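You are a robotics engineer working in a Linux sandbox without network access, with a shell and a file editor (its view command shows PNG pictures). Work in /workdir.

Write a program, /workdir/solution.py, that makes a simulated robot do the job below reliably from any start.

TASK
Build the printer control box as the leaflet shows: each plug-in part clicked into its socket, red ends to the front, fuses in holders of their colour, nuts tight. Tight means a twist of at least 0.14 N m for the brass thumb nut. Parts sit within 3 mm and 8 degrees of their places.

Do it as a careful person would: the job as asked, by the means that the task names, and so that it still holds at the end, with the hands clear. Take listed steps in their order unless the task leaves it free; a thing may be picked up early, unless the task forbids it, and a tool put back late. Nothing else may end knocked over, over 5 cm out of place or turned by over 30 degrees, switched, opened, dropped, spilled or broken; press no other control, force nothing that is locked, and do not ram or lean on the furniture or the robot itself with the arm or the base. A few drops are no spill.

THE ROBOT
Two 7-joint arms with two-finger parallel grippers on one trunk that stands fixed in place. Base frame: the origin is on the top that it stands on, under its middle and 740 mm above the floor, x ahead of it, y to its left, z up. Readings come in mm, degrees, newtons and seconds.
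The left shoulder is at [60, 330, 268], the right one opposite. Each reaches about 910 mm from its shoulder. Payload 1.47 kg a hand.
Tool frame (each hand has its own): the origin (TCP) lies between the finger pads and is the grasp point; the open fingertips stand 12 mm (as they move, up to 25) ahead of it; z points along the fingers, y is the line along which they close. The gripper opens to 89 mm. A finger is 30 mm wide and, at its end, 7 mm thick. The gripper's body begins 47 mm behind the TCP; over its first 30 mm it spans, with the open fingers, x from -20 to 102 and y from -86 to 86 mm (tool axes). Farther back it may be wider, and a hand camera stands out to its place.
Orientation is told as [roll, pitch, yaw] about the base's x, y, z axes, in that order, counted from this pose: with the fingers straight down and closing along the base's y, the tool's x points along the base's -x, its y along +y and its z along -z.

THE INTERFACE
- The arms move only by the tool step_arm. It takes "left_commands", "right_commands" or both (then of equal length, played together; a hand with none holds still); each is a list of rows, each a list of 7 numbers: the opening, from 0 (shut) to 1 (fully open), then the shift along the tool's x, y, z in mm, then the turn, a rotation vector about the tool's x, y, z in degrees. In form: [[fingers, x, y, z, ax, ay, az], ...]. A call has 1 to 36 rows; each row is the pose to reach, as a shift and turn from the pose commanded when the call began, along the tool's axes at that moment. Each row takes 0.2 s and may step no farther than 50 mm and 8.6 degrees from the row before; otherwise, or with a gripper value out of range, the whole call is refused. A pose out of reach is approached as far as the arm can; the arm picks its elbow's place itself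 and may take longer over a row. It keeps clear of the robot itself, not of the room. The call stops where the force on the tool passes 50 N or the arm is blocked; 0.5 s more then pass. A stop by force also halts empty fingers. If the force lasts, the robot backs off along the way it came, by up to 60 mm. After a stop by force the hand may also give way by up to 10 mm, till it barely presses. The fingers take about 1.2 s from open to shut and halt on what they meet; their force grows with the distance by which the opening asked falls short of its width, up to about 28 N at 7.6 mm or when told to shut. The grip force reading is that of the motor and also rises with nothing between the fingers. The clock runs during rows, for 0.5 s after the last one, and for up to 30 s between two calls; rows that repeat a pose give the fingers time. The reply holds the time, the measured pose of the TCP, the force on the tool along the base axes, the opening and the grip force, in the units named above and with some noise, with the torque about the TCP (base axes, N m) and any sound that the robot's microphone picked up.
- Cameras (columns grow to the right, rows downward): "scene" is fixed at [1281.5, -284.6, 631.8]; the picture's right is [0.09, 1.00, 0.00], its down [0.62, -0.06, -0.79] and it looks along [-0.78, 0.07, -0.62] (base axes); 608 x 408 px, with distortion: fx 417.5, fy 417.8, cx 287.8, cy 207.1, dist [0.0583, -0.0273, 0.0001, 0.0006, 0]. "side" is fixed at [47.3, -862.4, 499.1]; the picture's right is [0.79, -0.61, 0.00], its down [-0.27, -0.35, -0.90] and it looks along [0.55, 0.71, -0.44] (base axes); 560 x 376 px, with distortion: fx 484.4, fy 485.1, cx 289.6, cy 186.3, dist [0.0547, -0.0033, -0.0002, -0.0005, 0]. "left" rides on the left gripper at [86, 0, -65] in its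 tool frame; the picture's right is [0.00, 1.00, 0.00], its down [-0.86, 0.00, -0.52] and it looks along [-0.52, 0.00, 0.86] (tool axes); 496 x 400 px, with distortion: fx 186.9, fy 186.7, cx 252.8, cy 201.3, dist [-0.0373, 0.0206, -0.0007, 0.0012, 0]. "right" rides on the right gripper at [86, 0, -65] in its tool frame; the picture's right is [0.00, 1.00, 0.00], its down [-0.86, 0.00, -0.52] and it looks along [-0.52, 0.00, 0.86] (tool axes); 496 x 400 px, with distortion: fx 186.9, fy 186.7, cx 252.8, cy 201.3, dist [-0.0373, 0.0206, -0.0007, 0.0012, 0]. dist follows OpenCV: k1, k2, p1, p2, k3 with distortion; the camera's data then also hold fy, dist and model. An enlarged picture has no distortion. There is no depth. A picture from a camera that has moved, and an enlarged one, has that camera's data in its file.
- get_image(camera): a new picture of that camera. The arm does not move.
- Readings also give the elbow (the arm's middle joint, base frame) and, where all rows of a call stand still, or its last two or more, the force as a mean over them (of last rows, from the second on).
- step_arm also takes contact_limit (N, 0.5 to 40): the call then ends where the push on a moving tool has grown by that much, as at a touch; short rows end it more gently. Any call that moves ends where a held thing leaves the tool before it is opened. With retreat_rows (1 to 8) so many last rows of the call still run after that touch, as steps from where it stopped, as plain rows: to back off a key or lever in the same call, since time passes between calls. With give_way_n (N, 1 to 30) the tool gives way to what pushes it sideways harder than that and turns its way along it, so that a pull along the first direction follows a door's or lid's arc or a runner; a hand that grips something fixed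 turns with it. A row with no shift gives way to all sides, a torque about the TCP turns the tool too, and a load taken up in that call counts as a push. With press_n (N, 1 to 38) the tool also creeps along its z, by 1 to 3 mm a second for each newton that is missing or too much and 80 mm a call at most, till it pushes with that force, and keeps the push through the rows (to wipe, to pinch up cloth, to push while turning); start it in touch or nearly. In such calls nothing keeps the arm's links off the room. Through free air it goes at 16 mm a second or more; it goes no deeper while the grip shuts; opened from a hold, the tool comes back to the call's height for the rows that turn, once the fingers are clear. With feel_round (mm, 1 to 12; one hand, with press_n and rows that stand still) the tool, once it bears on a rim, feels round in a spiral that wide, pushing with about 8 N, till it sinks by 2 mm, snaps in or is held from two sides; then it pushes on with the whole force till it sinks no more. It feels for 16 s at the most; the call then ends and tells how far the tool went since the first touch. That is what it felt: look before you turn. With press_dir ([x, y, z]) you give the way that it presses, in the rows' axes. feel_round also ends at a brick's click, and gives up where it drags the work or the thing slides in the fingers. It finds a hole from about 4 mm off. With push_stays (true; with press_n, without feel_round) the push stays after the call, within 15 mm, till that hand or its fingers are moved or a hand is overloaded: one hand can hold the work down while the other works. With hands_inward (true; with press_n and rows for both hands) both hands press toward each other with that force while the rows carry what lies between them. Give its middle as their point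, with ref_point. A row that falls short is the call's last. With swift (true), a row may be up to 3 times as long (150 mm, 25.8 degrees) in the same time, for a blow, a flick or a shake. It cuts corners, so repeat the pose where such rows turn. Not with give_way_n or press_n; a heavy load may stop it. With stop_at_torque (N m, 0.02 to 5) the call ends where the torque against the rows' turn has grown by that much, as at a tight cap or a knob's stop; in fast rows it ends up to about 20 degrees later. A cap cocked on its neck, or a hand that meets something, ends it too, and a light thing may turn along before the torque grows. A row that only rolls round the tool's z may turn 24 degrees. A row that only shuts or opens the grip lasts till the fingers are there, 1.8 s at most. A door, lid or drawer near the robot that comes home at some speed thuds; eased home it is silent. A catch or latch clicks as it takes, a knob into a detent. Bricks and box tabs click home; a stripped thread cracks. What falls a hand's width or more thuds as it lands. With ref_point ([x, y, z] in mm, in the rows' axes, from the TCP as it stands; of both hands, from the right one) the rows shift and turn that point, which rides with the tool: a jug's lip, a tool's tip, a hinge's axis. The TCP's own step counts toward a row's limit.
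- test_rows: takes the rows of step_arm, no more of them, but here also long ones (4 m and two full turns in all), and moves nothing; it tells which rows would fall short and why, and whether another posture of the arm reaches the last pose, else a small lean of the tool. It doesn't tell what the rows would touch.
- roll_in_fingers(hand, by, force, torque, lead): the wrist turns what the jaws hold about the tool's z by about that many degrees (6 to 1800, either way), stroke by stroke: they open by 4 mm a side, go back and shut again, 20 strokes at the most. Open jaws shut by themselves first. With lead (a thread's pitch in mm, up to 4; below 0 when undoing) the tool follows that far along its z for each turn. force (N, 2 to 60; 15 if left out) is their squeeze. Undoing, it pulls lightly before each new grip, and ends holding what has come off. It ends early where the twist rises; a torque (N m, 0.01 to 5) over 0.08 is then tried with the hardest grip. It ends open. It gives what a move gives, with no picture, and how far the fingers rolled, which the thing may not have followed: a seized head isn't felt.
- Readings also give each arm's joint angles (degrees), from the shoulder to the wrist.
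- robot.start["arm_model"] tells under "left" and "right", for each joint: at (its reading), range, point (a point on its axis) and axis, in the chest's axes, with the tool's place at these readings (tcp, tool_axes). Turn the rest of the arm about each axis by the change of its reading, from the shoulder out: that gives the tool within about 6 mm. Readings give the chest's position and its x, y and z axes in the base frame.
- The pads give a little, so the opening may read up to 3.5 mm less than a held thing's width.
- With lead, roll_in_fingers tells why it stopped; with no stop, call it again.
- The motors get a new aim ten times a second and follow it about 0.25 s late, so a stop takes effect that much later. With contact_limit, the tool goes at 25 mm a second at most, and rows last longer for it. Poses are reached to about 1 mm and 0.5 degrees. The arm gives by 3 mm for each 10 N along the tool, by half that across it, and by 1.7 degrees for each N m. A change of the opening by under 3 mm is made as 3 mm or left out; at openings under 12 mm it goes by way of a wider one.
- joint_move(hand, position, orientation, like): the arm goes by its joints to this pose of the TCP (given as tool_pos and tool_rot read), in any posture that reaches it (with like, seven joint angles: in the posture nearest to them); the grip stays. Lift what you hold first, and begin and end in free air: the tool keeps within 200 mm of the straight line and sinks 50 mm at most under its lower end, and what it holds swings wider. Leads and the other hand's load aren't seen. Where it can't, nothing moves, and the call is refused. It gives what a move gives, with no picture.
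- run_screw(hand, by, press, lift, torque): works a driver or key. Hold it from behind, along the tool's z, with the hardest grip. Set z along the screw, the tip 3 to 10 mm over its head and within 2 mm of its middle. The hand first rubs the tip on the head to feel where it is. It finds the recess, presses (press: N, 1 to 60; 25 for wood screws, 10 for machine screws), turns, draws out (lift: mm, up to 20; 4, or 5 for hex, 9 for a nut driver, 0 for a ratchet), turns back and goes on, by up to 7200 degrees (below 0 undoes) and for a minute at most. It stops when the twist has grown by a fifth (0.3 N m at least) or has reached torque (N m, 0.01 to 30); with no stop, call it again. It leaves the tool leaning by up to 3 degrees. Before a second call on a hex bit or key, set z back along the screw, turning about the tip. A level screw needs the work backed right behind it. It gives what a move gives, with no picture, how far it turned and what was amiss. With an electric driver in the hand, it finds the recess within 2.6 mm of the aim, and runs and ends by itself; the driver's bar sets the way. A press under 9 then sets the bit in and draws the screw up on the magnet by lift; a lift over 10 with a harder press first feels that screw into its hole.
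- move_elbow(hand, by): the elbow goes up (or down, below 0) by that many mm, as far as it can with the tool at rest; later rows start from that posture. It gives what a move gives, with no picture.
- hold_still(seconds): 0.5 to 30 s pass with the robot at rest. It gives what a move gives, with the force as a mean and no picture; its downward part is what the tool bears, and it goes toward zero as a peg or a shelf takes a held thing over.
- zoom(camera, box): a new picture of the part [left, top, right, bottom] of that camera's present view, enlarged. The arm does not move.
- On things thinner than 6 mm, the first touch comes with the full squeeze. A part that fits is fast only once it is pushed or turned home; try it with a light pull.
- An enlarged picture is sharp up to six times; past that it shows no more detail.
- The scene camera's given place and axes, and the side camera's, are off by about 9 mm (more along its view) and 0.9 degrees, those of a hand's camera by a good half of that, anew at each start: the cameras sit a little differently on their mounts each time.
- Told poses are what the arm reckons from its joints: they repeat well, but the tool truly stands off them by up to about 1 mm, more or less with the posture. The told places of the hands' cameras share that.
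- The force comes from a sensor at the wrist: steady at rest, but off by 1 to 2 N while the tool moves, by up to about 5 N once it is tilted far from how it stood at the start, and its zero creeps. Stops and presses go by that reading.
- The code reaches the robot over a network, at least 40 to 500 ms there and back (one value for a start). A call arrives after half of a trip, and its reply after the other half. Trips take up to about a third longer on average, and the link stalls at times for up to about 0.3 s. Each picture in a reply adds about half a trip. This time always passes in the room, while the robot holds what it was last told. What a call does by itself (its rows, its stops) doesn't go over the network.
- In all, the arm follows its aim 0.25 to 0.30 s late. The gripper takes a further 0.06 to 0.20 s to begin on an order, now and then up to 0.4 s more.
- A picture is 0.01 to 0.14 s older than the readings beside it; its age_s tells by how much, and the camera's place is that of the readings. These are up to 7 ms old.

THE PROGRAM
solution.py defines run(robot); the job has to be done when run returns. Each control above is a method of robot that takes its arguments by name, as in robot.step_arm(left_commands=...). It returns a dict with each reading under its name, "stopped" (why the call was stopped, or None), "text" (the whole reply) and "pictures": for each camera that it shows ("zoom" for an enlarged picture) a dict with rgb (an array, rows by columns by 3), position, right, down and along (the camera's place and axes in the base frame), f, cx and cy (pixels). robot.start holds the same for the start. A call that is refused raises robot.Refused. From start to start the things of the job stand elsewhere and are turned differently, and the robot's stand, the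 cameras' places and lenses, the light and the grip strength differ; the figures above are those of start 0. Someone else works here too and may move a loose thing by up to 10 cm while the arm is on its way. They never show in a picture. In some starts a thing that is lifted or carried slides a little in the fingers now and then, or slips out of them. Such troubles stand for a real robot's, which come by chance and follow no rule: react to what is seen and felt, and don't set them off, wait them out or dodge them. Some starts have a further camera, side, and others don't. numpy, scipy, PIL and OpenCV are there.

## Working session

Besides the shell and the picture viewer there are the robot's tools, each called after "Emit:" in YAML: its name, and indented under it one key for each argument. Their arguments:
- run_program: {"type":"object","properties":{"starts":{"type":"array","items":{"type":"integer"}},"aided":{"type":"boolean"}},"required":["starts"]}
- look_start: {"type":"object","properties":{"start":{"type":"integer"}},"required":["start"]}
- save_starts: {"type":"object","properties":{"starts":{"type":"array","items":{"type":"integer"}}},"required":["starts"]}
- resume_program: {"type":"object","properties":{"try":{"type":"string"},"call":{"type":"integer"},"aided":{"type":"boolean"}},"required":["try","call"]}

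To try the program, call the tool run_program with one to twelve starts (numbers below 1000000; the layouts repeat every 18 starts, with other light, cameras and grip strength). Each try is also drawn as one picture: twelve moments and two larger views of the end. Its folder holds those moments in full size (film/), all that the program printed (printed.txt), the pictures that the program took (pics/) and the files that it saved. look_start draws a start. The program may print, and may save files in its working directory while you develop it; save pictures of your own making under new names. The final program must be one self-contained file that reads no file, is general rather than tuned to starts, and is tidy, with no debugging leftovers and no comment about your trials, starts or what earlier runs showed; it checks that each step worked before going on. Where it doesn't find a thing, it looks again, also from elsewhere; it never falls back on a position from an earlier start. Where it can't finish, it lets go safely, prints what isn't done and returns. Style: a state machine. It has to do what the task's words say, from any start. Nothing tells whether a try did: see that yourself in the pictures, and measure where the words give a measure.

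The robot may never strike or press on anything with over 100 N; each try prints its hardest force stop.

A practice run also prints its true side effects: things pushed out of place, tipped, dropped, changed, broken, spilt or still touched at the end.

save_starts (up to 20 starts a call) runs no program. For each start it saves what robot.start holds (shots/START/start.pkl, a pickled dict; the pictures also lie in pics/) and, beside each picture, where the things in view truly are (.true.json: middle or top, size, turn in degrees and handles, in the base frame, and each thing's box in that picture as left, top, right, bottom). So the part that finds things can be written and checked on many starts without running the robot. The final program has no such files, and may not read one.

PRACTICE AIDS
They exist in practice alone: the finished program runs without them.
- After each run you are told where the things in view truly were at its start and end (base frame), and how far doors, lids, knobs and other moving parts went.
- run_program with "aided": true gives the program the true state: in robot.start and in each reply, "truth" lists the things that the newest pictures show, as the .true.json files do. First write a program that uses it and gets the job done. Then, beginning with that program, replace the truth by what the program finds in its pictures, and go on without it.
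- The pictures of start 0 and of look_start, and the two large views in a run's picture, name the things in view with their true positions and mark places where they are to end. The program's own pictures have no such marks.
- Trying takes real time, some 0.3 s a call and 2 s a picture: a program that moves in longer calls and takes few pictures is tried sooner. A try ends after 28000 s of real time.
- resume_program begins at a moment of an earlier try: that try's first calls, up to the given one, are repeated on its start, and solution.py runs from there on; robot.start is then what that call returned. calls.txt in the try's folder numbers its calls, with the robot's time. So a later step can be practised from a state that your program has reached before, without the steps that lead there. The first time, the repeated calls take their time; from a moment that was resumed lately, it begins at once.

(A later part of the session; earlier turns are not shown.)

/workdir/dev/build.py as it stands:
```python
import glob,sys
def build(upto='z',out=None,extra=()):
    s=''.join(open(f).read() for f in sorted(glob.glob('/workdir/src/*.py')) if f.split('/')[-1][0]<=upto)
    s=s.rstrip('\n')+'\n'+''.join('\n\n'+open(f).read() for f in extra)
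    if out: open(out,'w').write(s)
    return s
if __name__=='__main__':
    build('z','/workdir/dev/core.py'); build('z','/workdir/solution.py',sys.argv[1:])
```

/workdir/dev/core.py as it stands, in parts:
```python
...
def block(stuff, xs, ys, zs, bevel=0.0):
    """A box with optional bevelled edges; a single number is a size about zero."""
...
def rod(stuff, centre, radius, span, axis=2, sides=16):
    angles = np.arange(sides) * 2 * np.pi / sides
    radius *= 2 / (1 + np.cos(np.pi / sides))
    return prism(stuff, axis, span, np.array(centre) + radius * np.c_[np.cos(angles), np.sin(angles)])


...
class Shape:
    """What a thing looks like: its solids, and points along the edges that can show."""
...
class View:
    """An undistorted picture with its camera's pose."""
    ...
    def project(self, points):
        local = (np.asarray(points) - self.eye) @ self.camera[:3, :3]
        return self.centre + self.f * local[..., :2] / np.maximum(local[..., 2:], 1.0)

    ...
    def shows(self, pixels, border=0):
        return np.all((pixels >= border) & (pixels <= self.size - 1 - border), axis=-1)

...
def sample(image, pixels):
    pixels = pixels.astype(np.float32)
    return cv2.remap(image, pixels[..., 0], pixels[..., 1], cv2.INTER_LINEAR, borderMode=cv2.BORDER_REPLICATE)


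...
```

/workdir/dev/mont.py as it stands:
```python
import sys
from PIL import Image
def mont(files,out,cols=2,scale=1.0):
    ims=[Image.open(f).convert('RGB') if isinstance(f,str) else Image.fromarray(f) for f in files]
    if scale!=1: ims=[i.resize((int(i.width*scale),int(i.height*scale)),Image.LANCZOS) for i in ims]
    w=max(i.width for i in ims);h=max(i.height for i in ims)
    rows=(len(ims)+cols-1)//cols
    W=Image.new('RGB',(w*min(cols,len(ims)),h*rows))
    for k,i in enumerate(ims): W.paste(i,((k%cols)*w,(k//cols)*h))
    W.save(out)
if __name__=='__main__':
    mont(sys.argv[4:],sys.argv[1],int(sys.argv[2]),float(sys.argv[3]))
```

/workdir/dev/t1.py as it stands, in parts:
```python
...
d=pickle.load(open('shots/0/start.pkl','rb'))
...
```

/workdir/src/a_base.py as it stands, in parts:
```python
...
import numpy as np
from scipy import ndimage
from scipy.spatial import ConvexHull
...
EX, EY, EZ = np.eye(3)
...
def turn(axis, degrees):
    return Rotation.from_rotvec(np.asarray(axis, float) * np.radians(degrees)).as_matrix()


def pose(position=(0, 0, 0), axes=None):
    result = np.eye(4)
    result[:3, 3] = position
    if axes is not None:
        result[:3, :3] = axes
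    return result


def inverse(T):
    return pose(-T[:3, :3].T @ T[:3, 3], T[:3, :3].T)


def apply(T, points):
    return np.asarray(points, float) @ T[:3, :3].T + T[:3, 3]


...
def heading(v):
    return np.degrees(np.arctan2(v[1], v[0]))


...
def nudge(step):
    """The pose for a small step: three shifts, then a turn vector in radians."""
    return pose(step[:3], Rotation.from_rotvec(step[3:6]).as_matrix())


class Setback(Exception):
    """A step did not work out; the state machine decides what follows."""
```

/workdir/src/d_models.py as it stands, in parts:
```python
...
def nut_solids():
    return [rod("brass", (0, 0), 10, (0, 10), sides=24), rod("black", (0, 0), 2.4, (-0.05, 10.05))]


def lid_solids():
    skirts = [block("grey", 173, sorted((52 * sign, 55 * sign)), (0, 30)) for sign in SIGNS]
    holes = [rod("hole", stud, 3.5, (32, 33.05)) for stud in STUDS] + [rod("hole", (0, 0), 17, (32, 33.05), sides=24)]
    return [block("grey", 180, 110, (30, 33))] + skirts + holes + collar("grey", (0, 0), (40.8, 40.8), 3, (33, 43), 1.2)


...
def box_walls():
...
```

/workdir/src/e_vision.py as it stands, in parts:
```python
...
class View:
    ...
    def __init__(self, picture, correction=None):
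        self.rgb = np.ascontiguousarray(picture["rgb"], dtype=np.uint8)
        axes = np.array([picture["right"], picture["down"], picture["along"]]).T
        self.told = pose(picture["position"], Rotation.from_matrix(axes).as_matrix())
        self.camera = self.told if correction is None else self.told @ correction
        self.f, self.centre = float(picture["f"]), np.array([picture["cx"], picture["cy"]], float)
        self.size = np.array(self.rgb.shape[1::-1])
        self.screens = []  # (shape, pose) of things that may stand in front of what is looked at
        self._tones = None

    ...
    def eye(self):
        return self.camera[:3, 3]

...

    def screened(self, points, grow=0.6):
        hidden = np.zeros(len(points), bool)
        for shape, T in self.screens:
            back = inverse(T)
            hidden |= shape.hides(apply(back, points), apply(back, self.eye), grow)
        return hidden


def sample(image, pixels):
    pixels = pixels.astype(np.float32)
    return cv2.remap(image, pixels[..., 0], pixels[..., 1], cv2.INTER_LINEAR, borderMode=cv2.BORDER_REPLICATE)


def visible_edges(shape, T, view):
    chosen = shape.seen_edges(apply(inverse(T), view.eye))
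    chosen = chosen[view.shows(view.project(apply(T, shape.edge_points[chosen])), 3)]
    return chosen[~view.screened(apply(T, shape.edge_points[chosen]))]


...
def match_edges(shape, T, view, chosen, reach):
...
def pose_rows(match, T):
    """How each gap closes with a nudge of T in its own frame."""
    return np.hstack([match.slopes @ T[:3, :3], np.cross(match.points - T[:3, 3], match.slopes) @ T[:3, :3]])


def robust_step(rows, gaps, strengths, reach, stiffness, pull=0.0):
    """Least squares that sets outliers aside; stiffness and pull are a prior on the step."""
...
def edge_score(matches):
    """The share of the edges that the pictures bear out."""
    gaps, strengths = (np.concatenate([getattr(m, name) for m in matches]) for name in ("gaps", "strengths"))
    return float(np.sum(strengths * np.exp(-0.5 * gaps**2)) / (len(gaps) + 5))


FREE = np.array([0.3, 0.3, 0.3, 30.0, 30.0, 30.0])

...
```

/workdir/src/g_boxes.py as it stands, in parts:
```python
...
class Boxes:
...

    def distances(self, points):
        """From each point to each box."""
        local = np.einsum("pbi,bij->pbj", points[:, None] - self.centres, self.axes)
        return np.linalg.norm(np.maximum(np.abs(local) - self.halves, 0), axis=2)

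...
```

View /tmp/m.png

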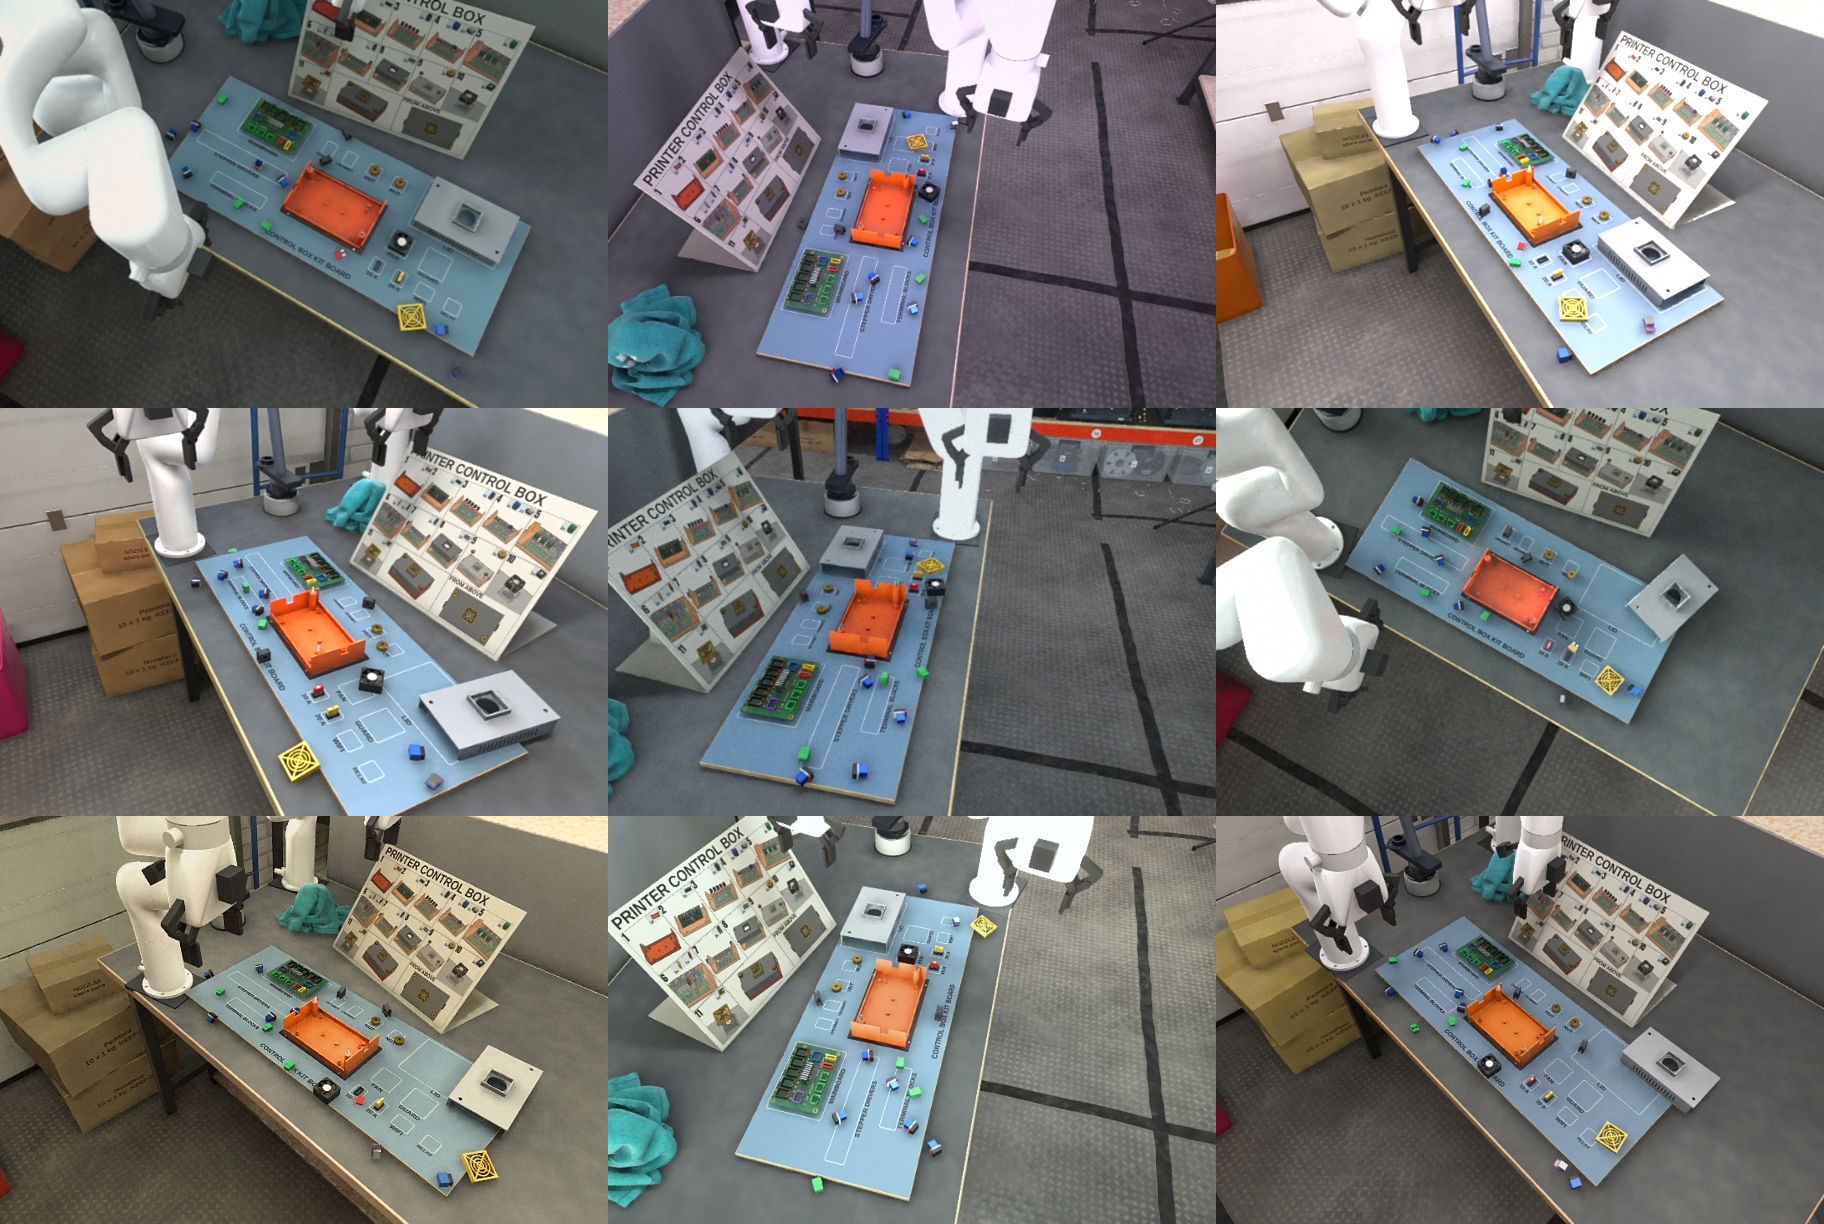

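View /tmp/m2.png

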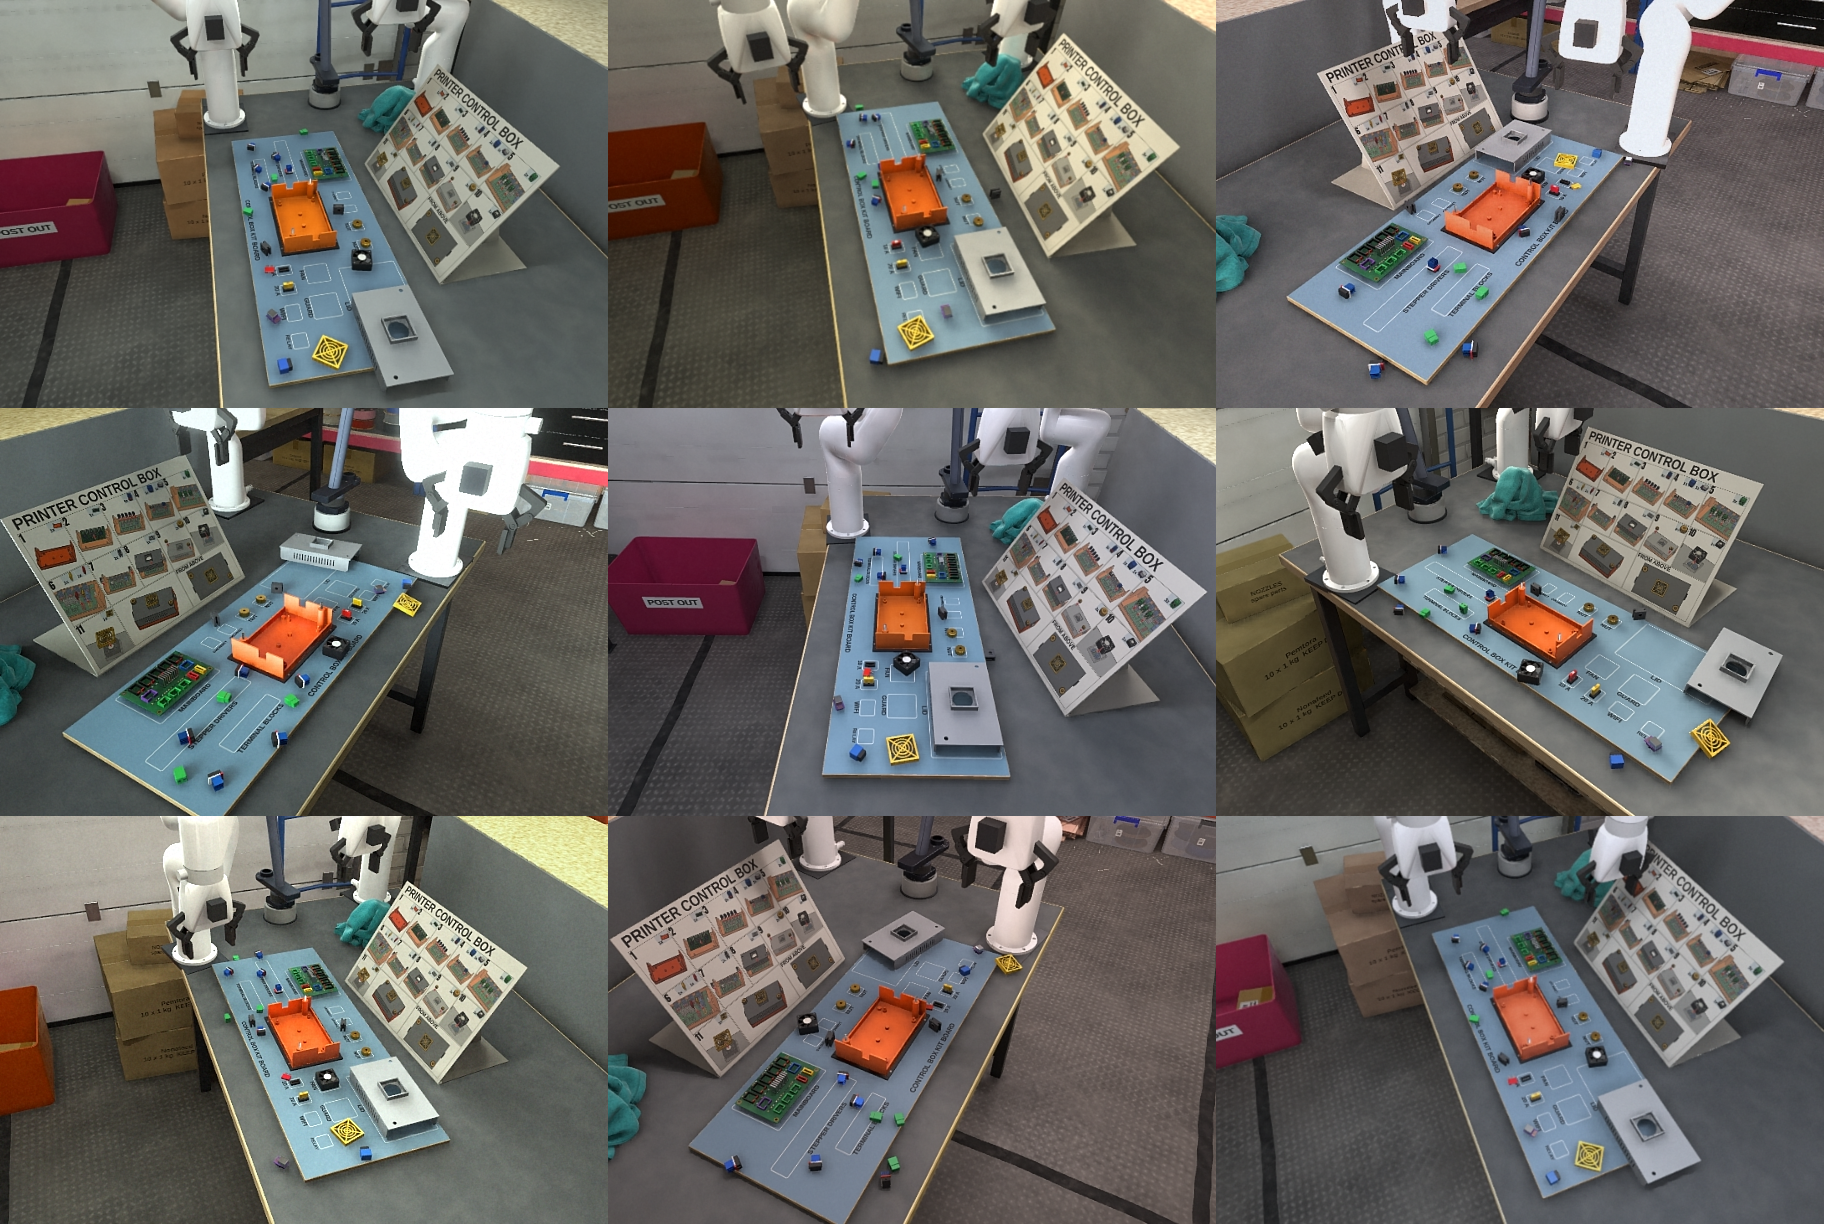

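```bash
cd /workdir && python3 - <<'E'
import re
s=open('src/d_models.py').read()
s=s.replace('rod("hole", (0, 0), 17, (32','rod("hole", (0, 0), 17.5, (32').replace('(40.8, 40.8), 3, (33, 43), 1.2)','(40.6, 40.6), 3.1, (33, 43), 1.2)')
s=s.replace('[rod("brass", (0, 0), 10, (0, 10), sides=24), rod("black", (0, 0), 2.4, (-0.05, 10.05))]','[rod("brass", (0, 0), 9.8, (0, 11), sides=24), rod("black", (0, 0), 2.75, (-0.05, 11.05))]')
open('src/d_models.py','w').write(s)
E
cat > dev/r0.py <<'E'
from meas import *
import json,glob
def undistorted(p):
    K=np.array([[p['f'],0,p['cx']],[0,p.get('fy',p['f']),p['cy']],[0,0,1]]); N=K.copy(); N[1,1]=p['f']
    return dict(p,rgb=cv2.undistort(np.ascontiguousarray(p['rgb'],dtype=np.uint8),K,np.array(p.get('dist',[0]*5),float),None,N))
ims=[]
for n in [0,1,2,3,6,8,12,13,16,36,38,54321]:
    s=pickle.load(open(f'shots/{n}/start.pkl','rb'))
    X,Y=np.meshgrid(np.arange(0,1100,5.),np.arange(550,-550,-5.)); P=np.stack([X,Y,X*0+15],-1)
    for k in ['scene','left','right','side']:
        if k not in s['pictures']: ims.append(np.zeros((220,220,3),'uint8')); continue
        v=View(undistorted(s['pictures'][k])); px=v.project(P); ims.append(sample(v.rgb,px)*v.shows(px)[...,None].astype('uint8'))
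mont(ims,'/tmp/m.png',8)
L=pickle.load(open('runs/005_start0/log1.pkl','rb'))
print([(d['rgb'].shape,round(d['f'])) for d in L[:40:3]])
E
python3 dev/r0.py
```

```text
[((394, 496, 3), 1112), ((394, 496, 3), 1112), ((394, 496, 3), 1112), ((394, 496, 3), 1110), ((394, 496, 3), 1112), ((394, 496, 3), 1095), ((394, 496, 3), 1112), ((394, 496, 3), 1112), ((394, 496, 3), 1112), ((394, 496, 3), 1112), ((394, 496, 3), 1095), ((394, 496, 3), 1110), ((394, 496, 3), 1110), ((394, 496, 3), 1112)]
```

View /tmp/m.png

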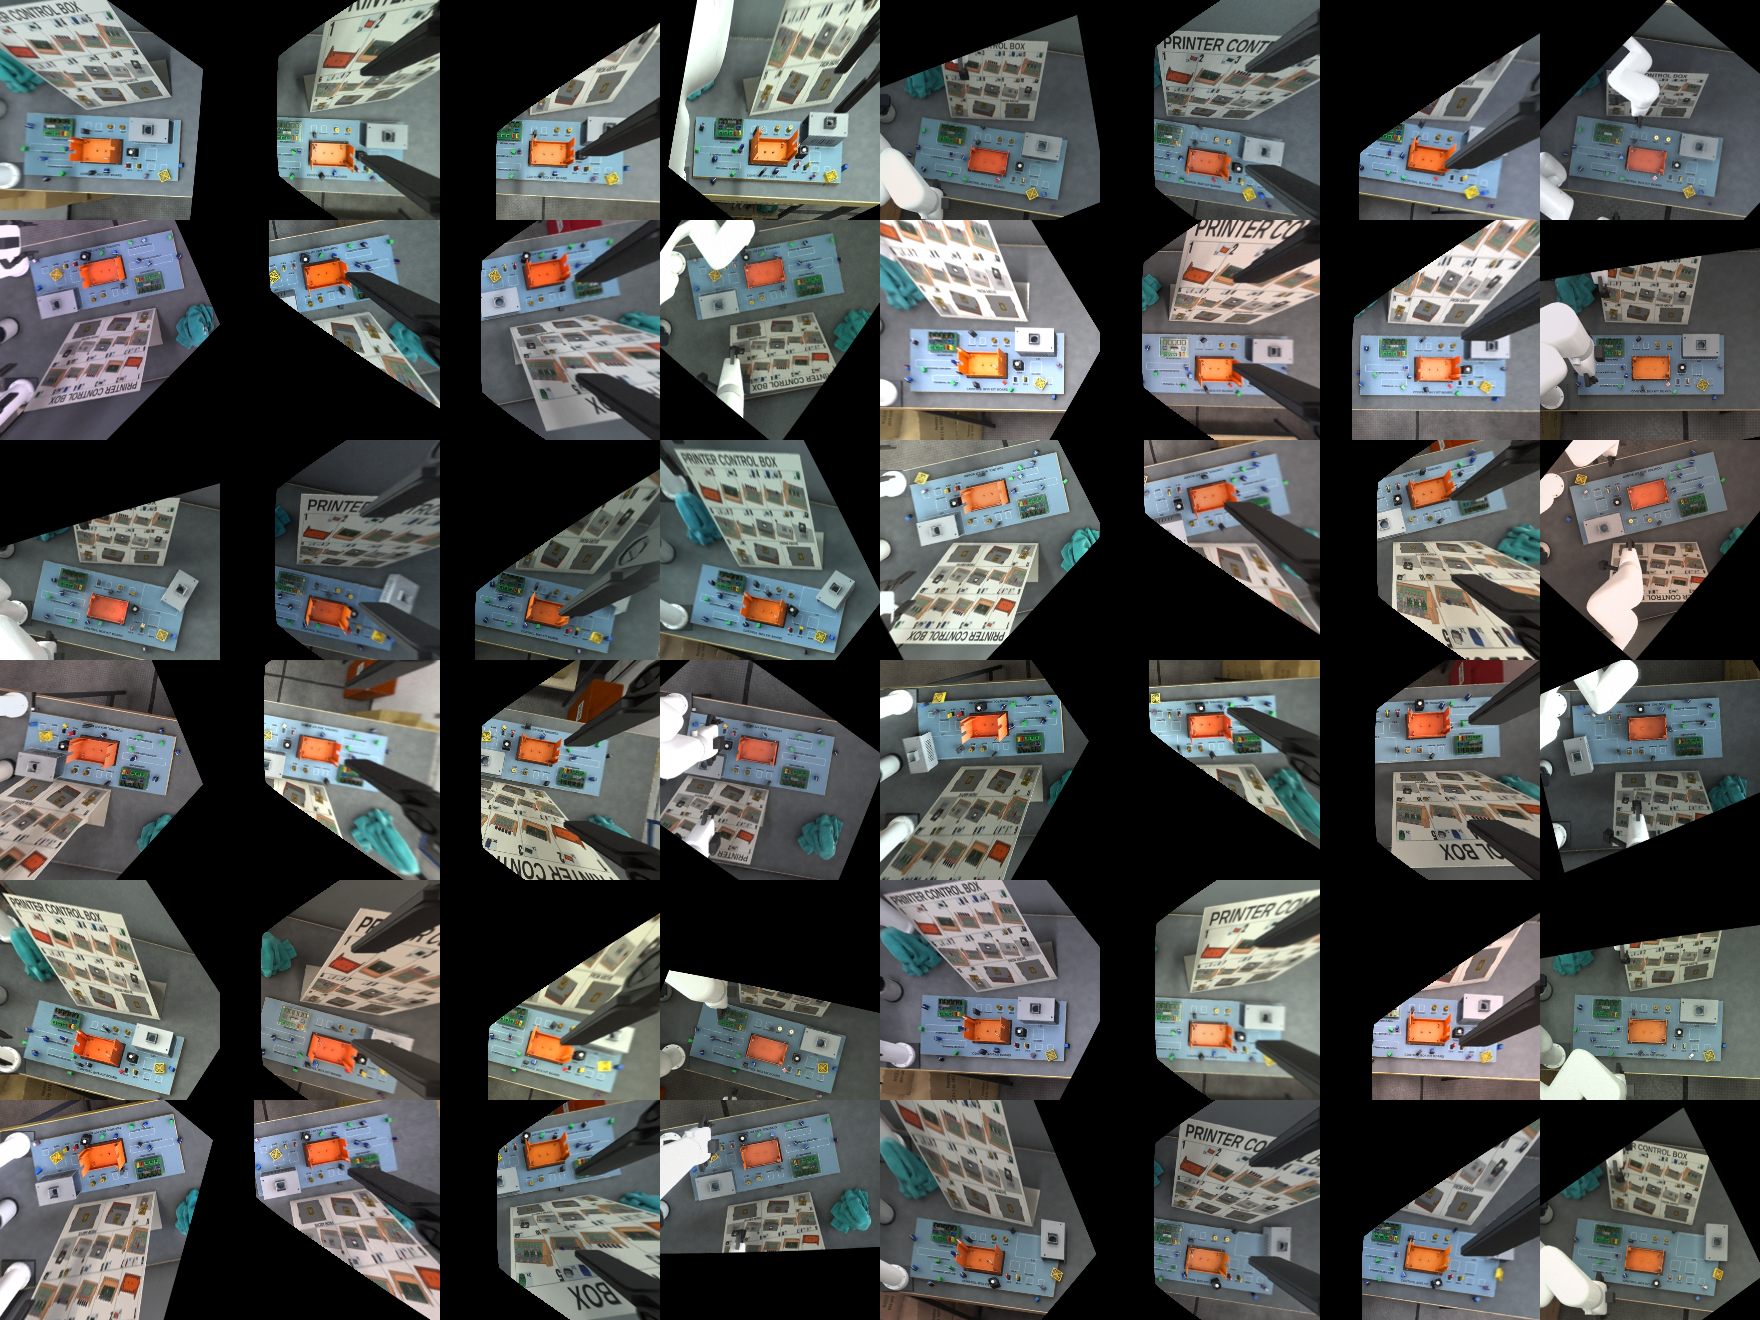

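```bash
cd /workdir && python3 - <<'E'
s=open('src/e_vision.py').read()
s=s.replace('''        self.rgb = np.ascontiguousarray(picture["rgb"], dtype=np.uint8)
''','''        self.rgb = np.ascontiguousarray(picture["rgb"], dtype=np.uint8)
        if np.any(picture.get("dist", 0)):
            lens, plain = (np.array([[picture["f"], 0, picture["cx"]], [0, picture[name], picture["cy"]], [0, 0, 1]]) for name in ("fy", "f"))
            self.rgb = cv2.undistort(self.rgb, lens, np.array(picture["dist"], float), None, plain)
''')
s=s.replace("self.screens = []  # (shape, pose) of things that may stand in front of what is looked at","self.screens = None  # boxes that may stand in front of what is looked at")
a=s.index("    def screened("); b=s.index("def sample(")
s=s[:a]+'''    def sees(self, points, border=3):
        seen = self.shows(self.project(points), border)
        return seen if self.screens is None else seen & ~self.screens.hides(points, self.eye)


'''+s[b:]
s=s.replace('''    chosen = chosen[view.shows(view.project(apply(T, shape.edge_points[chosen])), 3)]
    return chosen[~view.screened(apply(T, shape.edge_points[chosen]))]
''','''    return chosen[view.sees(apply(T, shape.edge_points[chosen]))]
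''')
open('src/e_vision.py','w').write(s)
s=open('src/g_boxes.py').read()
s=s.replace('''    def distances(self, points):''','''    def only(self, chosen):
        return Boxes(self.centres[chosen], self.axes[chosen], self.halves[chosen])

    def hides(self, points, eye):
        """Whether a box lies between each point and the eye."""
        hidden = np.zeros(len(points), bool)
        if not len(points):
            return hidden
        middle = points.mean(0)
        reach = np.linalg.norm(points - middle, axis=1).max() + np.linalg.norm(eye - middle) / 20
        for k in np.nonzero(self.distances(np.linspace(middle, eye, 11)).min(0) < reach)[0]:
            start, way = (eye - self.centres[k]) @ self.axes[k], (points - eye) @ self.axes[k] + 1e-9
            if np.any(np.abs(start) > self.halves[k]):
                a, b = (-self.halves[k] - start) / way, (self.halves[k] - start) / way
                hidden |= np.minimum(a, b).max(1, initial=0) < np.maximum(a, b).min(1, initial=1)
        return hidden

    def distances(self, points):''')
open('src/g_boxes.py','w').write(s)
E
cat > src/f_colour.py <<'E'
# ----------------------------------------------------------------------------
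# Colours
# ----------------------------------------------------------------------------
def ramp(value, low, high):
    return np.clip((value - low) / (high - low), 0, 1)


def tint(rgb, hue, spread, saturation):
    """How surely each pixel has about this hue and at least this saturation."""
    hsv = cv2.cvtColor((np.asarray(rgb, np.float32) + 6) / 261, cv2.COLOR_RGB2HSV)
    off = np.abs((hsv[..., 0] - hue + 180) % 360 - 180)
    return ramp(off, spread + 5, spread - 5) * ramp(hsv[..., 1], saturation - 0.06, saturation + 0.06)


E
cat > src/k_find.py <<'E'
# ----------------------------------------------------------------------------
# Finding the box, and the hand camera's true place on its mount
# ----------------------------------------------------------------------------
def grid(xs, ys, z=0.0):
    x, y = np.meshgrid(xs, ys)
    return np.stack([x, y, np.broadcast_to(z, x.shape)], -1)


def guess_kit(views):
    """The rough pose of the orange box, from pictures that show the whole table."""
    points = grid(np.arange(0, 1200, 5.0), np.arange(-700, 700, 5.0), 20.0)
    seen = np.array([view.shows(view.project(points)) for view in views])
    flats = [sample(view.rgb, view.project(points)) for view in views]
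    orange, blue, green = (np.sum(seen * [tint(flat, *colour) for flat in flats], 0) / np.maximum(seen.sum(0), 2)
                           for colour in ((18, 22, 0.45), (208, 25, 0.17), (135, 28, 0.35)))

    def share(image, T, xs, ys):
        patch = apply(T, grid(np.arange(*xs, 8.0), np.arange(*ys, 8.0)))
        return sample(image, (patch[..., :2] - points[0, 0, :2]) / 5).mean()

    vote = cv2.GaussianBlur(orange, (0, 0), 8) * cv2.GaussianBlur(blue, (0, 0), 30)
    peak = np.unravel_index(np.argmax(vote), vote.shape)
    weights = orange**2 * (np.linalg.norm(points - points[peak], axis=2) < 140)
    if vote[peak] < 0.02:
        raise Setback("the box is not in view")
    centre = np.tensordot(weights, points, 2) / weights.sum()
    return max((pose(centre - 12 * EZ, turn(EZ, yaw)) for yaw in range(0, 360, 2)),
               key=lambda T: share(orange, T, (-88, 89), (-52, 53)) + 2 * share(blue, T, (-380, 381), (-120, 170))
               + 0.5 * share(green, T, (-270, -140), (60, 150)))


def outline_reach(view, near, ways):
    """How far the orange patch nearest to a point reaches in each direction of the picture."""
    mask = cv2.morphologyEx((tint(view.rgb, 18, 22, 0.3) > 0.5).astype(np.uint8), cv2.MORPH_OPEN, np.ones((3, 3)))
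    count, labels, stats, middles = cv2.connectedComponentsWithStats(mask)
    if count < 2:
        raise Setback("the box is not in view")
    worth = stats[1:, cv2.CC_STAT_AREA] / (80 + np.linalg.norm(middles[1:] - view.project(near), axis=1))
    pixels = cv2.convexHull(cv2.findNonZero((labels == 1 + np.argmax(worth)).astype(np.uint8)))[:, 0]
    return (pixels @ ways.T).max(0) + 0.5


def calibrate(views, kit):
    """The box's pose and the camera's correction: first by the box's outline, then by all its edges."""
    walls = Shape(box_walls(), 3.0)
    corners = block("", 180, 110, (3, 46)).corners
    ways = np.array([turn(EZ, angle)[:2, 0] for angle in range(0, 360, 10)])
    reaches = [outline_reach(view, kit[:3, 3], ways) for view in views]

    def unpack(x):
        return kit @ pose(x[:3], turn(EZ, x[3])), pose(x[4:7], turn(x[7:], 1))

    def misfit(x):
        T, correction = unpack(x)
        for view in views:
            view.camera = view.told @ correction
        gaps = [(view.project(apply(T, corners)) @ ways.T).max(0) - reach for view, reach in zip(views, reaches)]
        return np.concatenate(gaps + [x[4:7] / 4, x[7:] / 0.4])

    x = np.zeros(10)
    for loss, scale in (("soft_l1", 5.0), ("cauchy", 1.5)):
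        x = least_squares(misfit, x, loss=loss, f_scale=scale).x
    kit, correction = unpack(x)
    for reach in (3, 2.5, 2, 2, 1.5, 1.3, 1.3, 1.3):
        for view in views:
            view.camera = view.told @ correction
        matches = [match_edges(walls, kit, view, visible_edges(walls, kit, view), reach) for view in views]
        rows = np.vstack([np.hstack([pose_rows(m, kit), -pose_rows(m, view.camera)]) for m, view in zip(matches, views)])
        step = robust_step(rows, np.concatenate([m.gaps for m in matches]), np.concatenate([m.strengths for m in matches]), reach,
                           np.r_[LEVEL, FREE])
        kit, correction = kit @ nudge(step[:6]), correction @ nudge(step[6:])
    return kit, correction, edge_score(matches)


E
sed -i 's/^from scipy import ndimage/from scipy import ndimage\nfrom scipy.optimize import least_squares/' src/a_base.py
sed -i 's/^FREE = np.array(\[0.3, 0.3, 0.3, 30.0, 30.0, 30.0\])/&\nLEVEL = np.array([0.3, 0.3, 0.3, 1e12, 1e12, 30.0])/' src/e_vision.py
cat > dev/r1.py <<'E'
from meas import *
import json,glob,os,time
for n in sorted(int(x) for x in os.listdir('shots')):
    s=pickle.load(open(f'shots/{n}/start.pkl','rb'))
    t=time.time(); K=guess_kit([View(p) for p in s['pictures'].values()]); t=time.time()-t
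    K2=guess_kit([View(p) for k,p in s['pictures'].items() if k!='side'])
    mb=[t for f in glob.glob(f'shots/{n}/pics/*.true.json') for t in json.load(open(f))['things'] if 'mainboard' in t['name']][0]
    G=pose(mb['centre'],turn(EZ,mb['yaw']))@pose((205,-105,-19))
    print(n,len(s['pictures']),G[:3,3],mb['yaw'],(inverse(G)@K)[:3,3],round(heading((inverse(G)@K)[:3,0])),(inverse(G)@K2)[:2,3],round(heading((inverse(G)@K2)[:3,0])),round(t,2),s['left_tool_pos'],s['right_tool_pos'])
E
python3 dev/r1.py
```

```text
0 4 [ 533.21 -208.09   12.  ] -2.0 [ 9.99 -4.38 -4.  ] 0 [ 8.05 -6.09] 0 0.09 [462.6, -19.8, 277.8] [456.4, -394.8, 272.9]
1 4 [ 532.05 -251.78   12.  ] -9.0 [ 2.43 -0.93 -4.  ] 1 [ 5.22 -2.18] 1 0.09 [461.8, -27.0, 336.2] [376.5, -518.0, 294.4]
2 4 [515.73 287.96   8.  ] -169.0 [-4.47  1.55  0.  ] -1 [-4.04  1.91] -1 0.09 [417.4, 485.9, 256.4] [390.6, 28.2, 310.6]
3 4 [ 565. -190.    7.] 0.0 [1.74 0.26 1.  ] 0 [11.53 -0.14] 0 0.09 [390.6, 36.3, 292.2] [360.0, -290.9, 350.5]
4 4 [ 544.07 -232.47   11.  ] -5.0 [ 2.4   4.35 -3.  ] -1 [3.03 7.94] 1 0.09 [462.2, -5.3, 307.3] [422.2, -447.0, 355.0]
5 4 [513.78 181.58   9.  ] 177.0 [ 0.55  2.21 -1.  ] -1 [-1.45  3.47] -1 0.09 [458.3, 382.3, 308.0] [388.5, -51.3, 323.3]
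6 4 [ 530.69 -307.33    9.  ] -12.0 [-2.35  1.29 -1.  ] 0 [-1.81  1.4 ] 0 0.09 [462.5, -23.9, 317.6] [360.9, -529.4, 311.3]
7 4 [ 516.13 -300.42    8.  ] -13.0 [-2.51 -0.13  0.  ] -1 [-5.19  2.86] -1 0.09 [462.2, -10.5, 330.1] [414.2, -523.2, 357.3]
8 4 [541.63 285.19  12.  ] -167.0 [ 2.04  5.2  -4.  ] 1 [-0.07  5.08] -1 0.09 [393.1, 485.2, 270.1] [458.0, 62.7, 260.5]
9 4 [ 550.18 -216.04   12.  ] -4.0 [-1.77 -3.27 -4.  ] 2 [-0.07 -4.78] 0 0.09 [460.4, -44.7, 232.1] [358.8, -395.6, 320.5]
10 4 [ 570.8  -184.41    7.  ] 1.0 [ 5.53 -8.14  1.  ] -1 [ 4.71 -9.68] 1 0.09 [462.6, 8.1, 354.2] [406.2, -332.7, 307.2]
11 4 [ 516.69 -267.33   10.  ] -12.0 [-1.07 -2.48 -2.  ] 0 [-1.16 -4.77] 0 0.09 [463.1, -20.5, 278.4] [389.9, -508.7, 279.7]
12 4 [479.35 101.     2.  ] 170.0 [-6.31 -0.59  6.  ] 0 [-5.92 -0.36] 0 0.09 [395.0, 240.7, 272.6] [384.5, -72.9, 283.0]
13 4 [528.79 218.13   5.  ] -177.0 [-6.42 -4.49  3.  ] 1 [-7.68 -8.21] 1 0.09 [417.8, 485.9, 262.4] [462.2, -17.6, 309.5]
14 4 [ 504.9  -217.85    9.  ] -6.0 [-7.05 -4.77 -1.  ] 0 [-7.51 -3.23] 0 0.09 [462.2, -32.5, 299.3] [338.6, -360.7, 354.5]
15 4 [ 522.39 -248.51    7.  ] -8.0 [-2.3   1.08  1.  ] 0 [-2.36  3.51] 0 0.09 [454.5, -85.7, 295.7] [408.8, -503.2, 349.1]
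16 4 [ 534.84 -291.48   10.  ] -15.0 [-4.9  -5.66 -2.  ] 1 [-5.99 -5.37] 1 0.09 [390.0, -39.6, 307.7] [412.5, -450.8, 250.9]
17 4 [526.88 287.81  10.  ] -170.0 [ 1.29  6.39 -2.  ] 0 [1.66 7.7 ] 0 0.09 [410.1, 424.2, 342.9] [461.7, -20.5, 302.3]
18 4 [ 533.21 -208.09    5.  ] -2.0 [ 1.47 -0.51  3.  ] 0 [ 2.84 -0.77] 0 0.09 [462.9, -11.8, 303.2] [430.1, -480.7, 322.7]
19 4 [ 532.05 -251.78    6.  ] -9.0 [-2.72  1.25  2.  ] 1 [-4.92  1.93] 1 0.09 [462.0, -30.0, 276.3] [390.0, -508.3, 295.2]
20 4 [515.73 287.96  12.  ] -169.0 [ 1.27 -4.13 -4.  ] -1 [-0.37 -8.98] -1 0.09 [415.7, 498.6, 257.0] [456.4, 75.0, 255.9]
36 4 [ 533.21 -208.09    8.  ] -2.0 [ 8.21 -0.18  0.  ] 0 [12.41 -1.35] 0 0.09 [463.3, 5.1, 320.7] [445.6, -483.2, 298.1]
38 4 [515.73 287.96   7.  ] -169.0 [-0.77  2.84  1.  ] 1 [-6.77  3.84] -1 0.09 [364.3, 417.0, 329.1] [462.9, 14.4, 270.4]
1000 4 [ 570.8  -184.41    8.  ] 1.0 [-8.28  2.7   0.  ] -1 [-6.25  3.25] -1 0.09 [461.7, 37.5, 228.0] [416.6, -333.0, 305.8]
54321 4 [ 522.39 -248.51    8.  ] -8.0 [-0.92 -0.39 -0.  ] 0 [0.07 0.4 ] 0 0.09 [462.4, -8.1, 338.1] [406.0, -482.9, 342.2]
```

```bash
cd /workdir && cat > dev/r2.py <<'E'
from meas import *
import json,glob,os,time
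ims=[]
for n,k in [(0,'left'),(1,'scene'),(2,'right'),(3,'left'),(12,'right'),(13,'right'),(4,'side'),(5,'side'),(7,'scene')]:
    s=pickle.load(open(f'shots/{n}/start.pkl','rb'))
    K=guess_kit([View(p) for p in s['pictures'].values()])
    mb=[t for f in glob.glob(f'shots/{n}/pics/*.true.json') for t in json.load(open(f))['things'] if 'mainboard' in t['name']][0]
    K[2,3]=mb['centre'][2]-19
    P=apply(K,grid(np.arange(-600,600,2.),np.arange(600,-300,-2.),-12))
    v=View(s['pictures'][k]); px=v.project(P); im=sample(v.rgb,px)*v.shows(px)[...,None].astype('uint8')
    im[::50,::2]=(255,0,255); im[::2,::50]=(255,0,255)
    ims.append(im)
mont(ims,'/tmp/m.png',3)
E
python3 dev/r2.py
```

```text
(no output)
```

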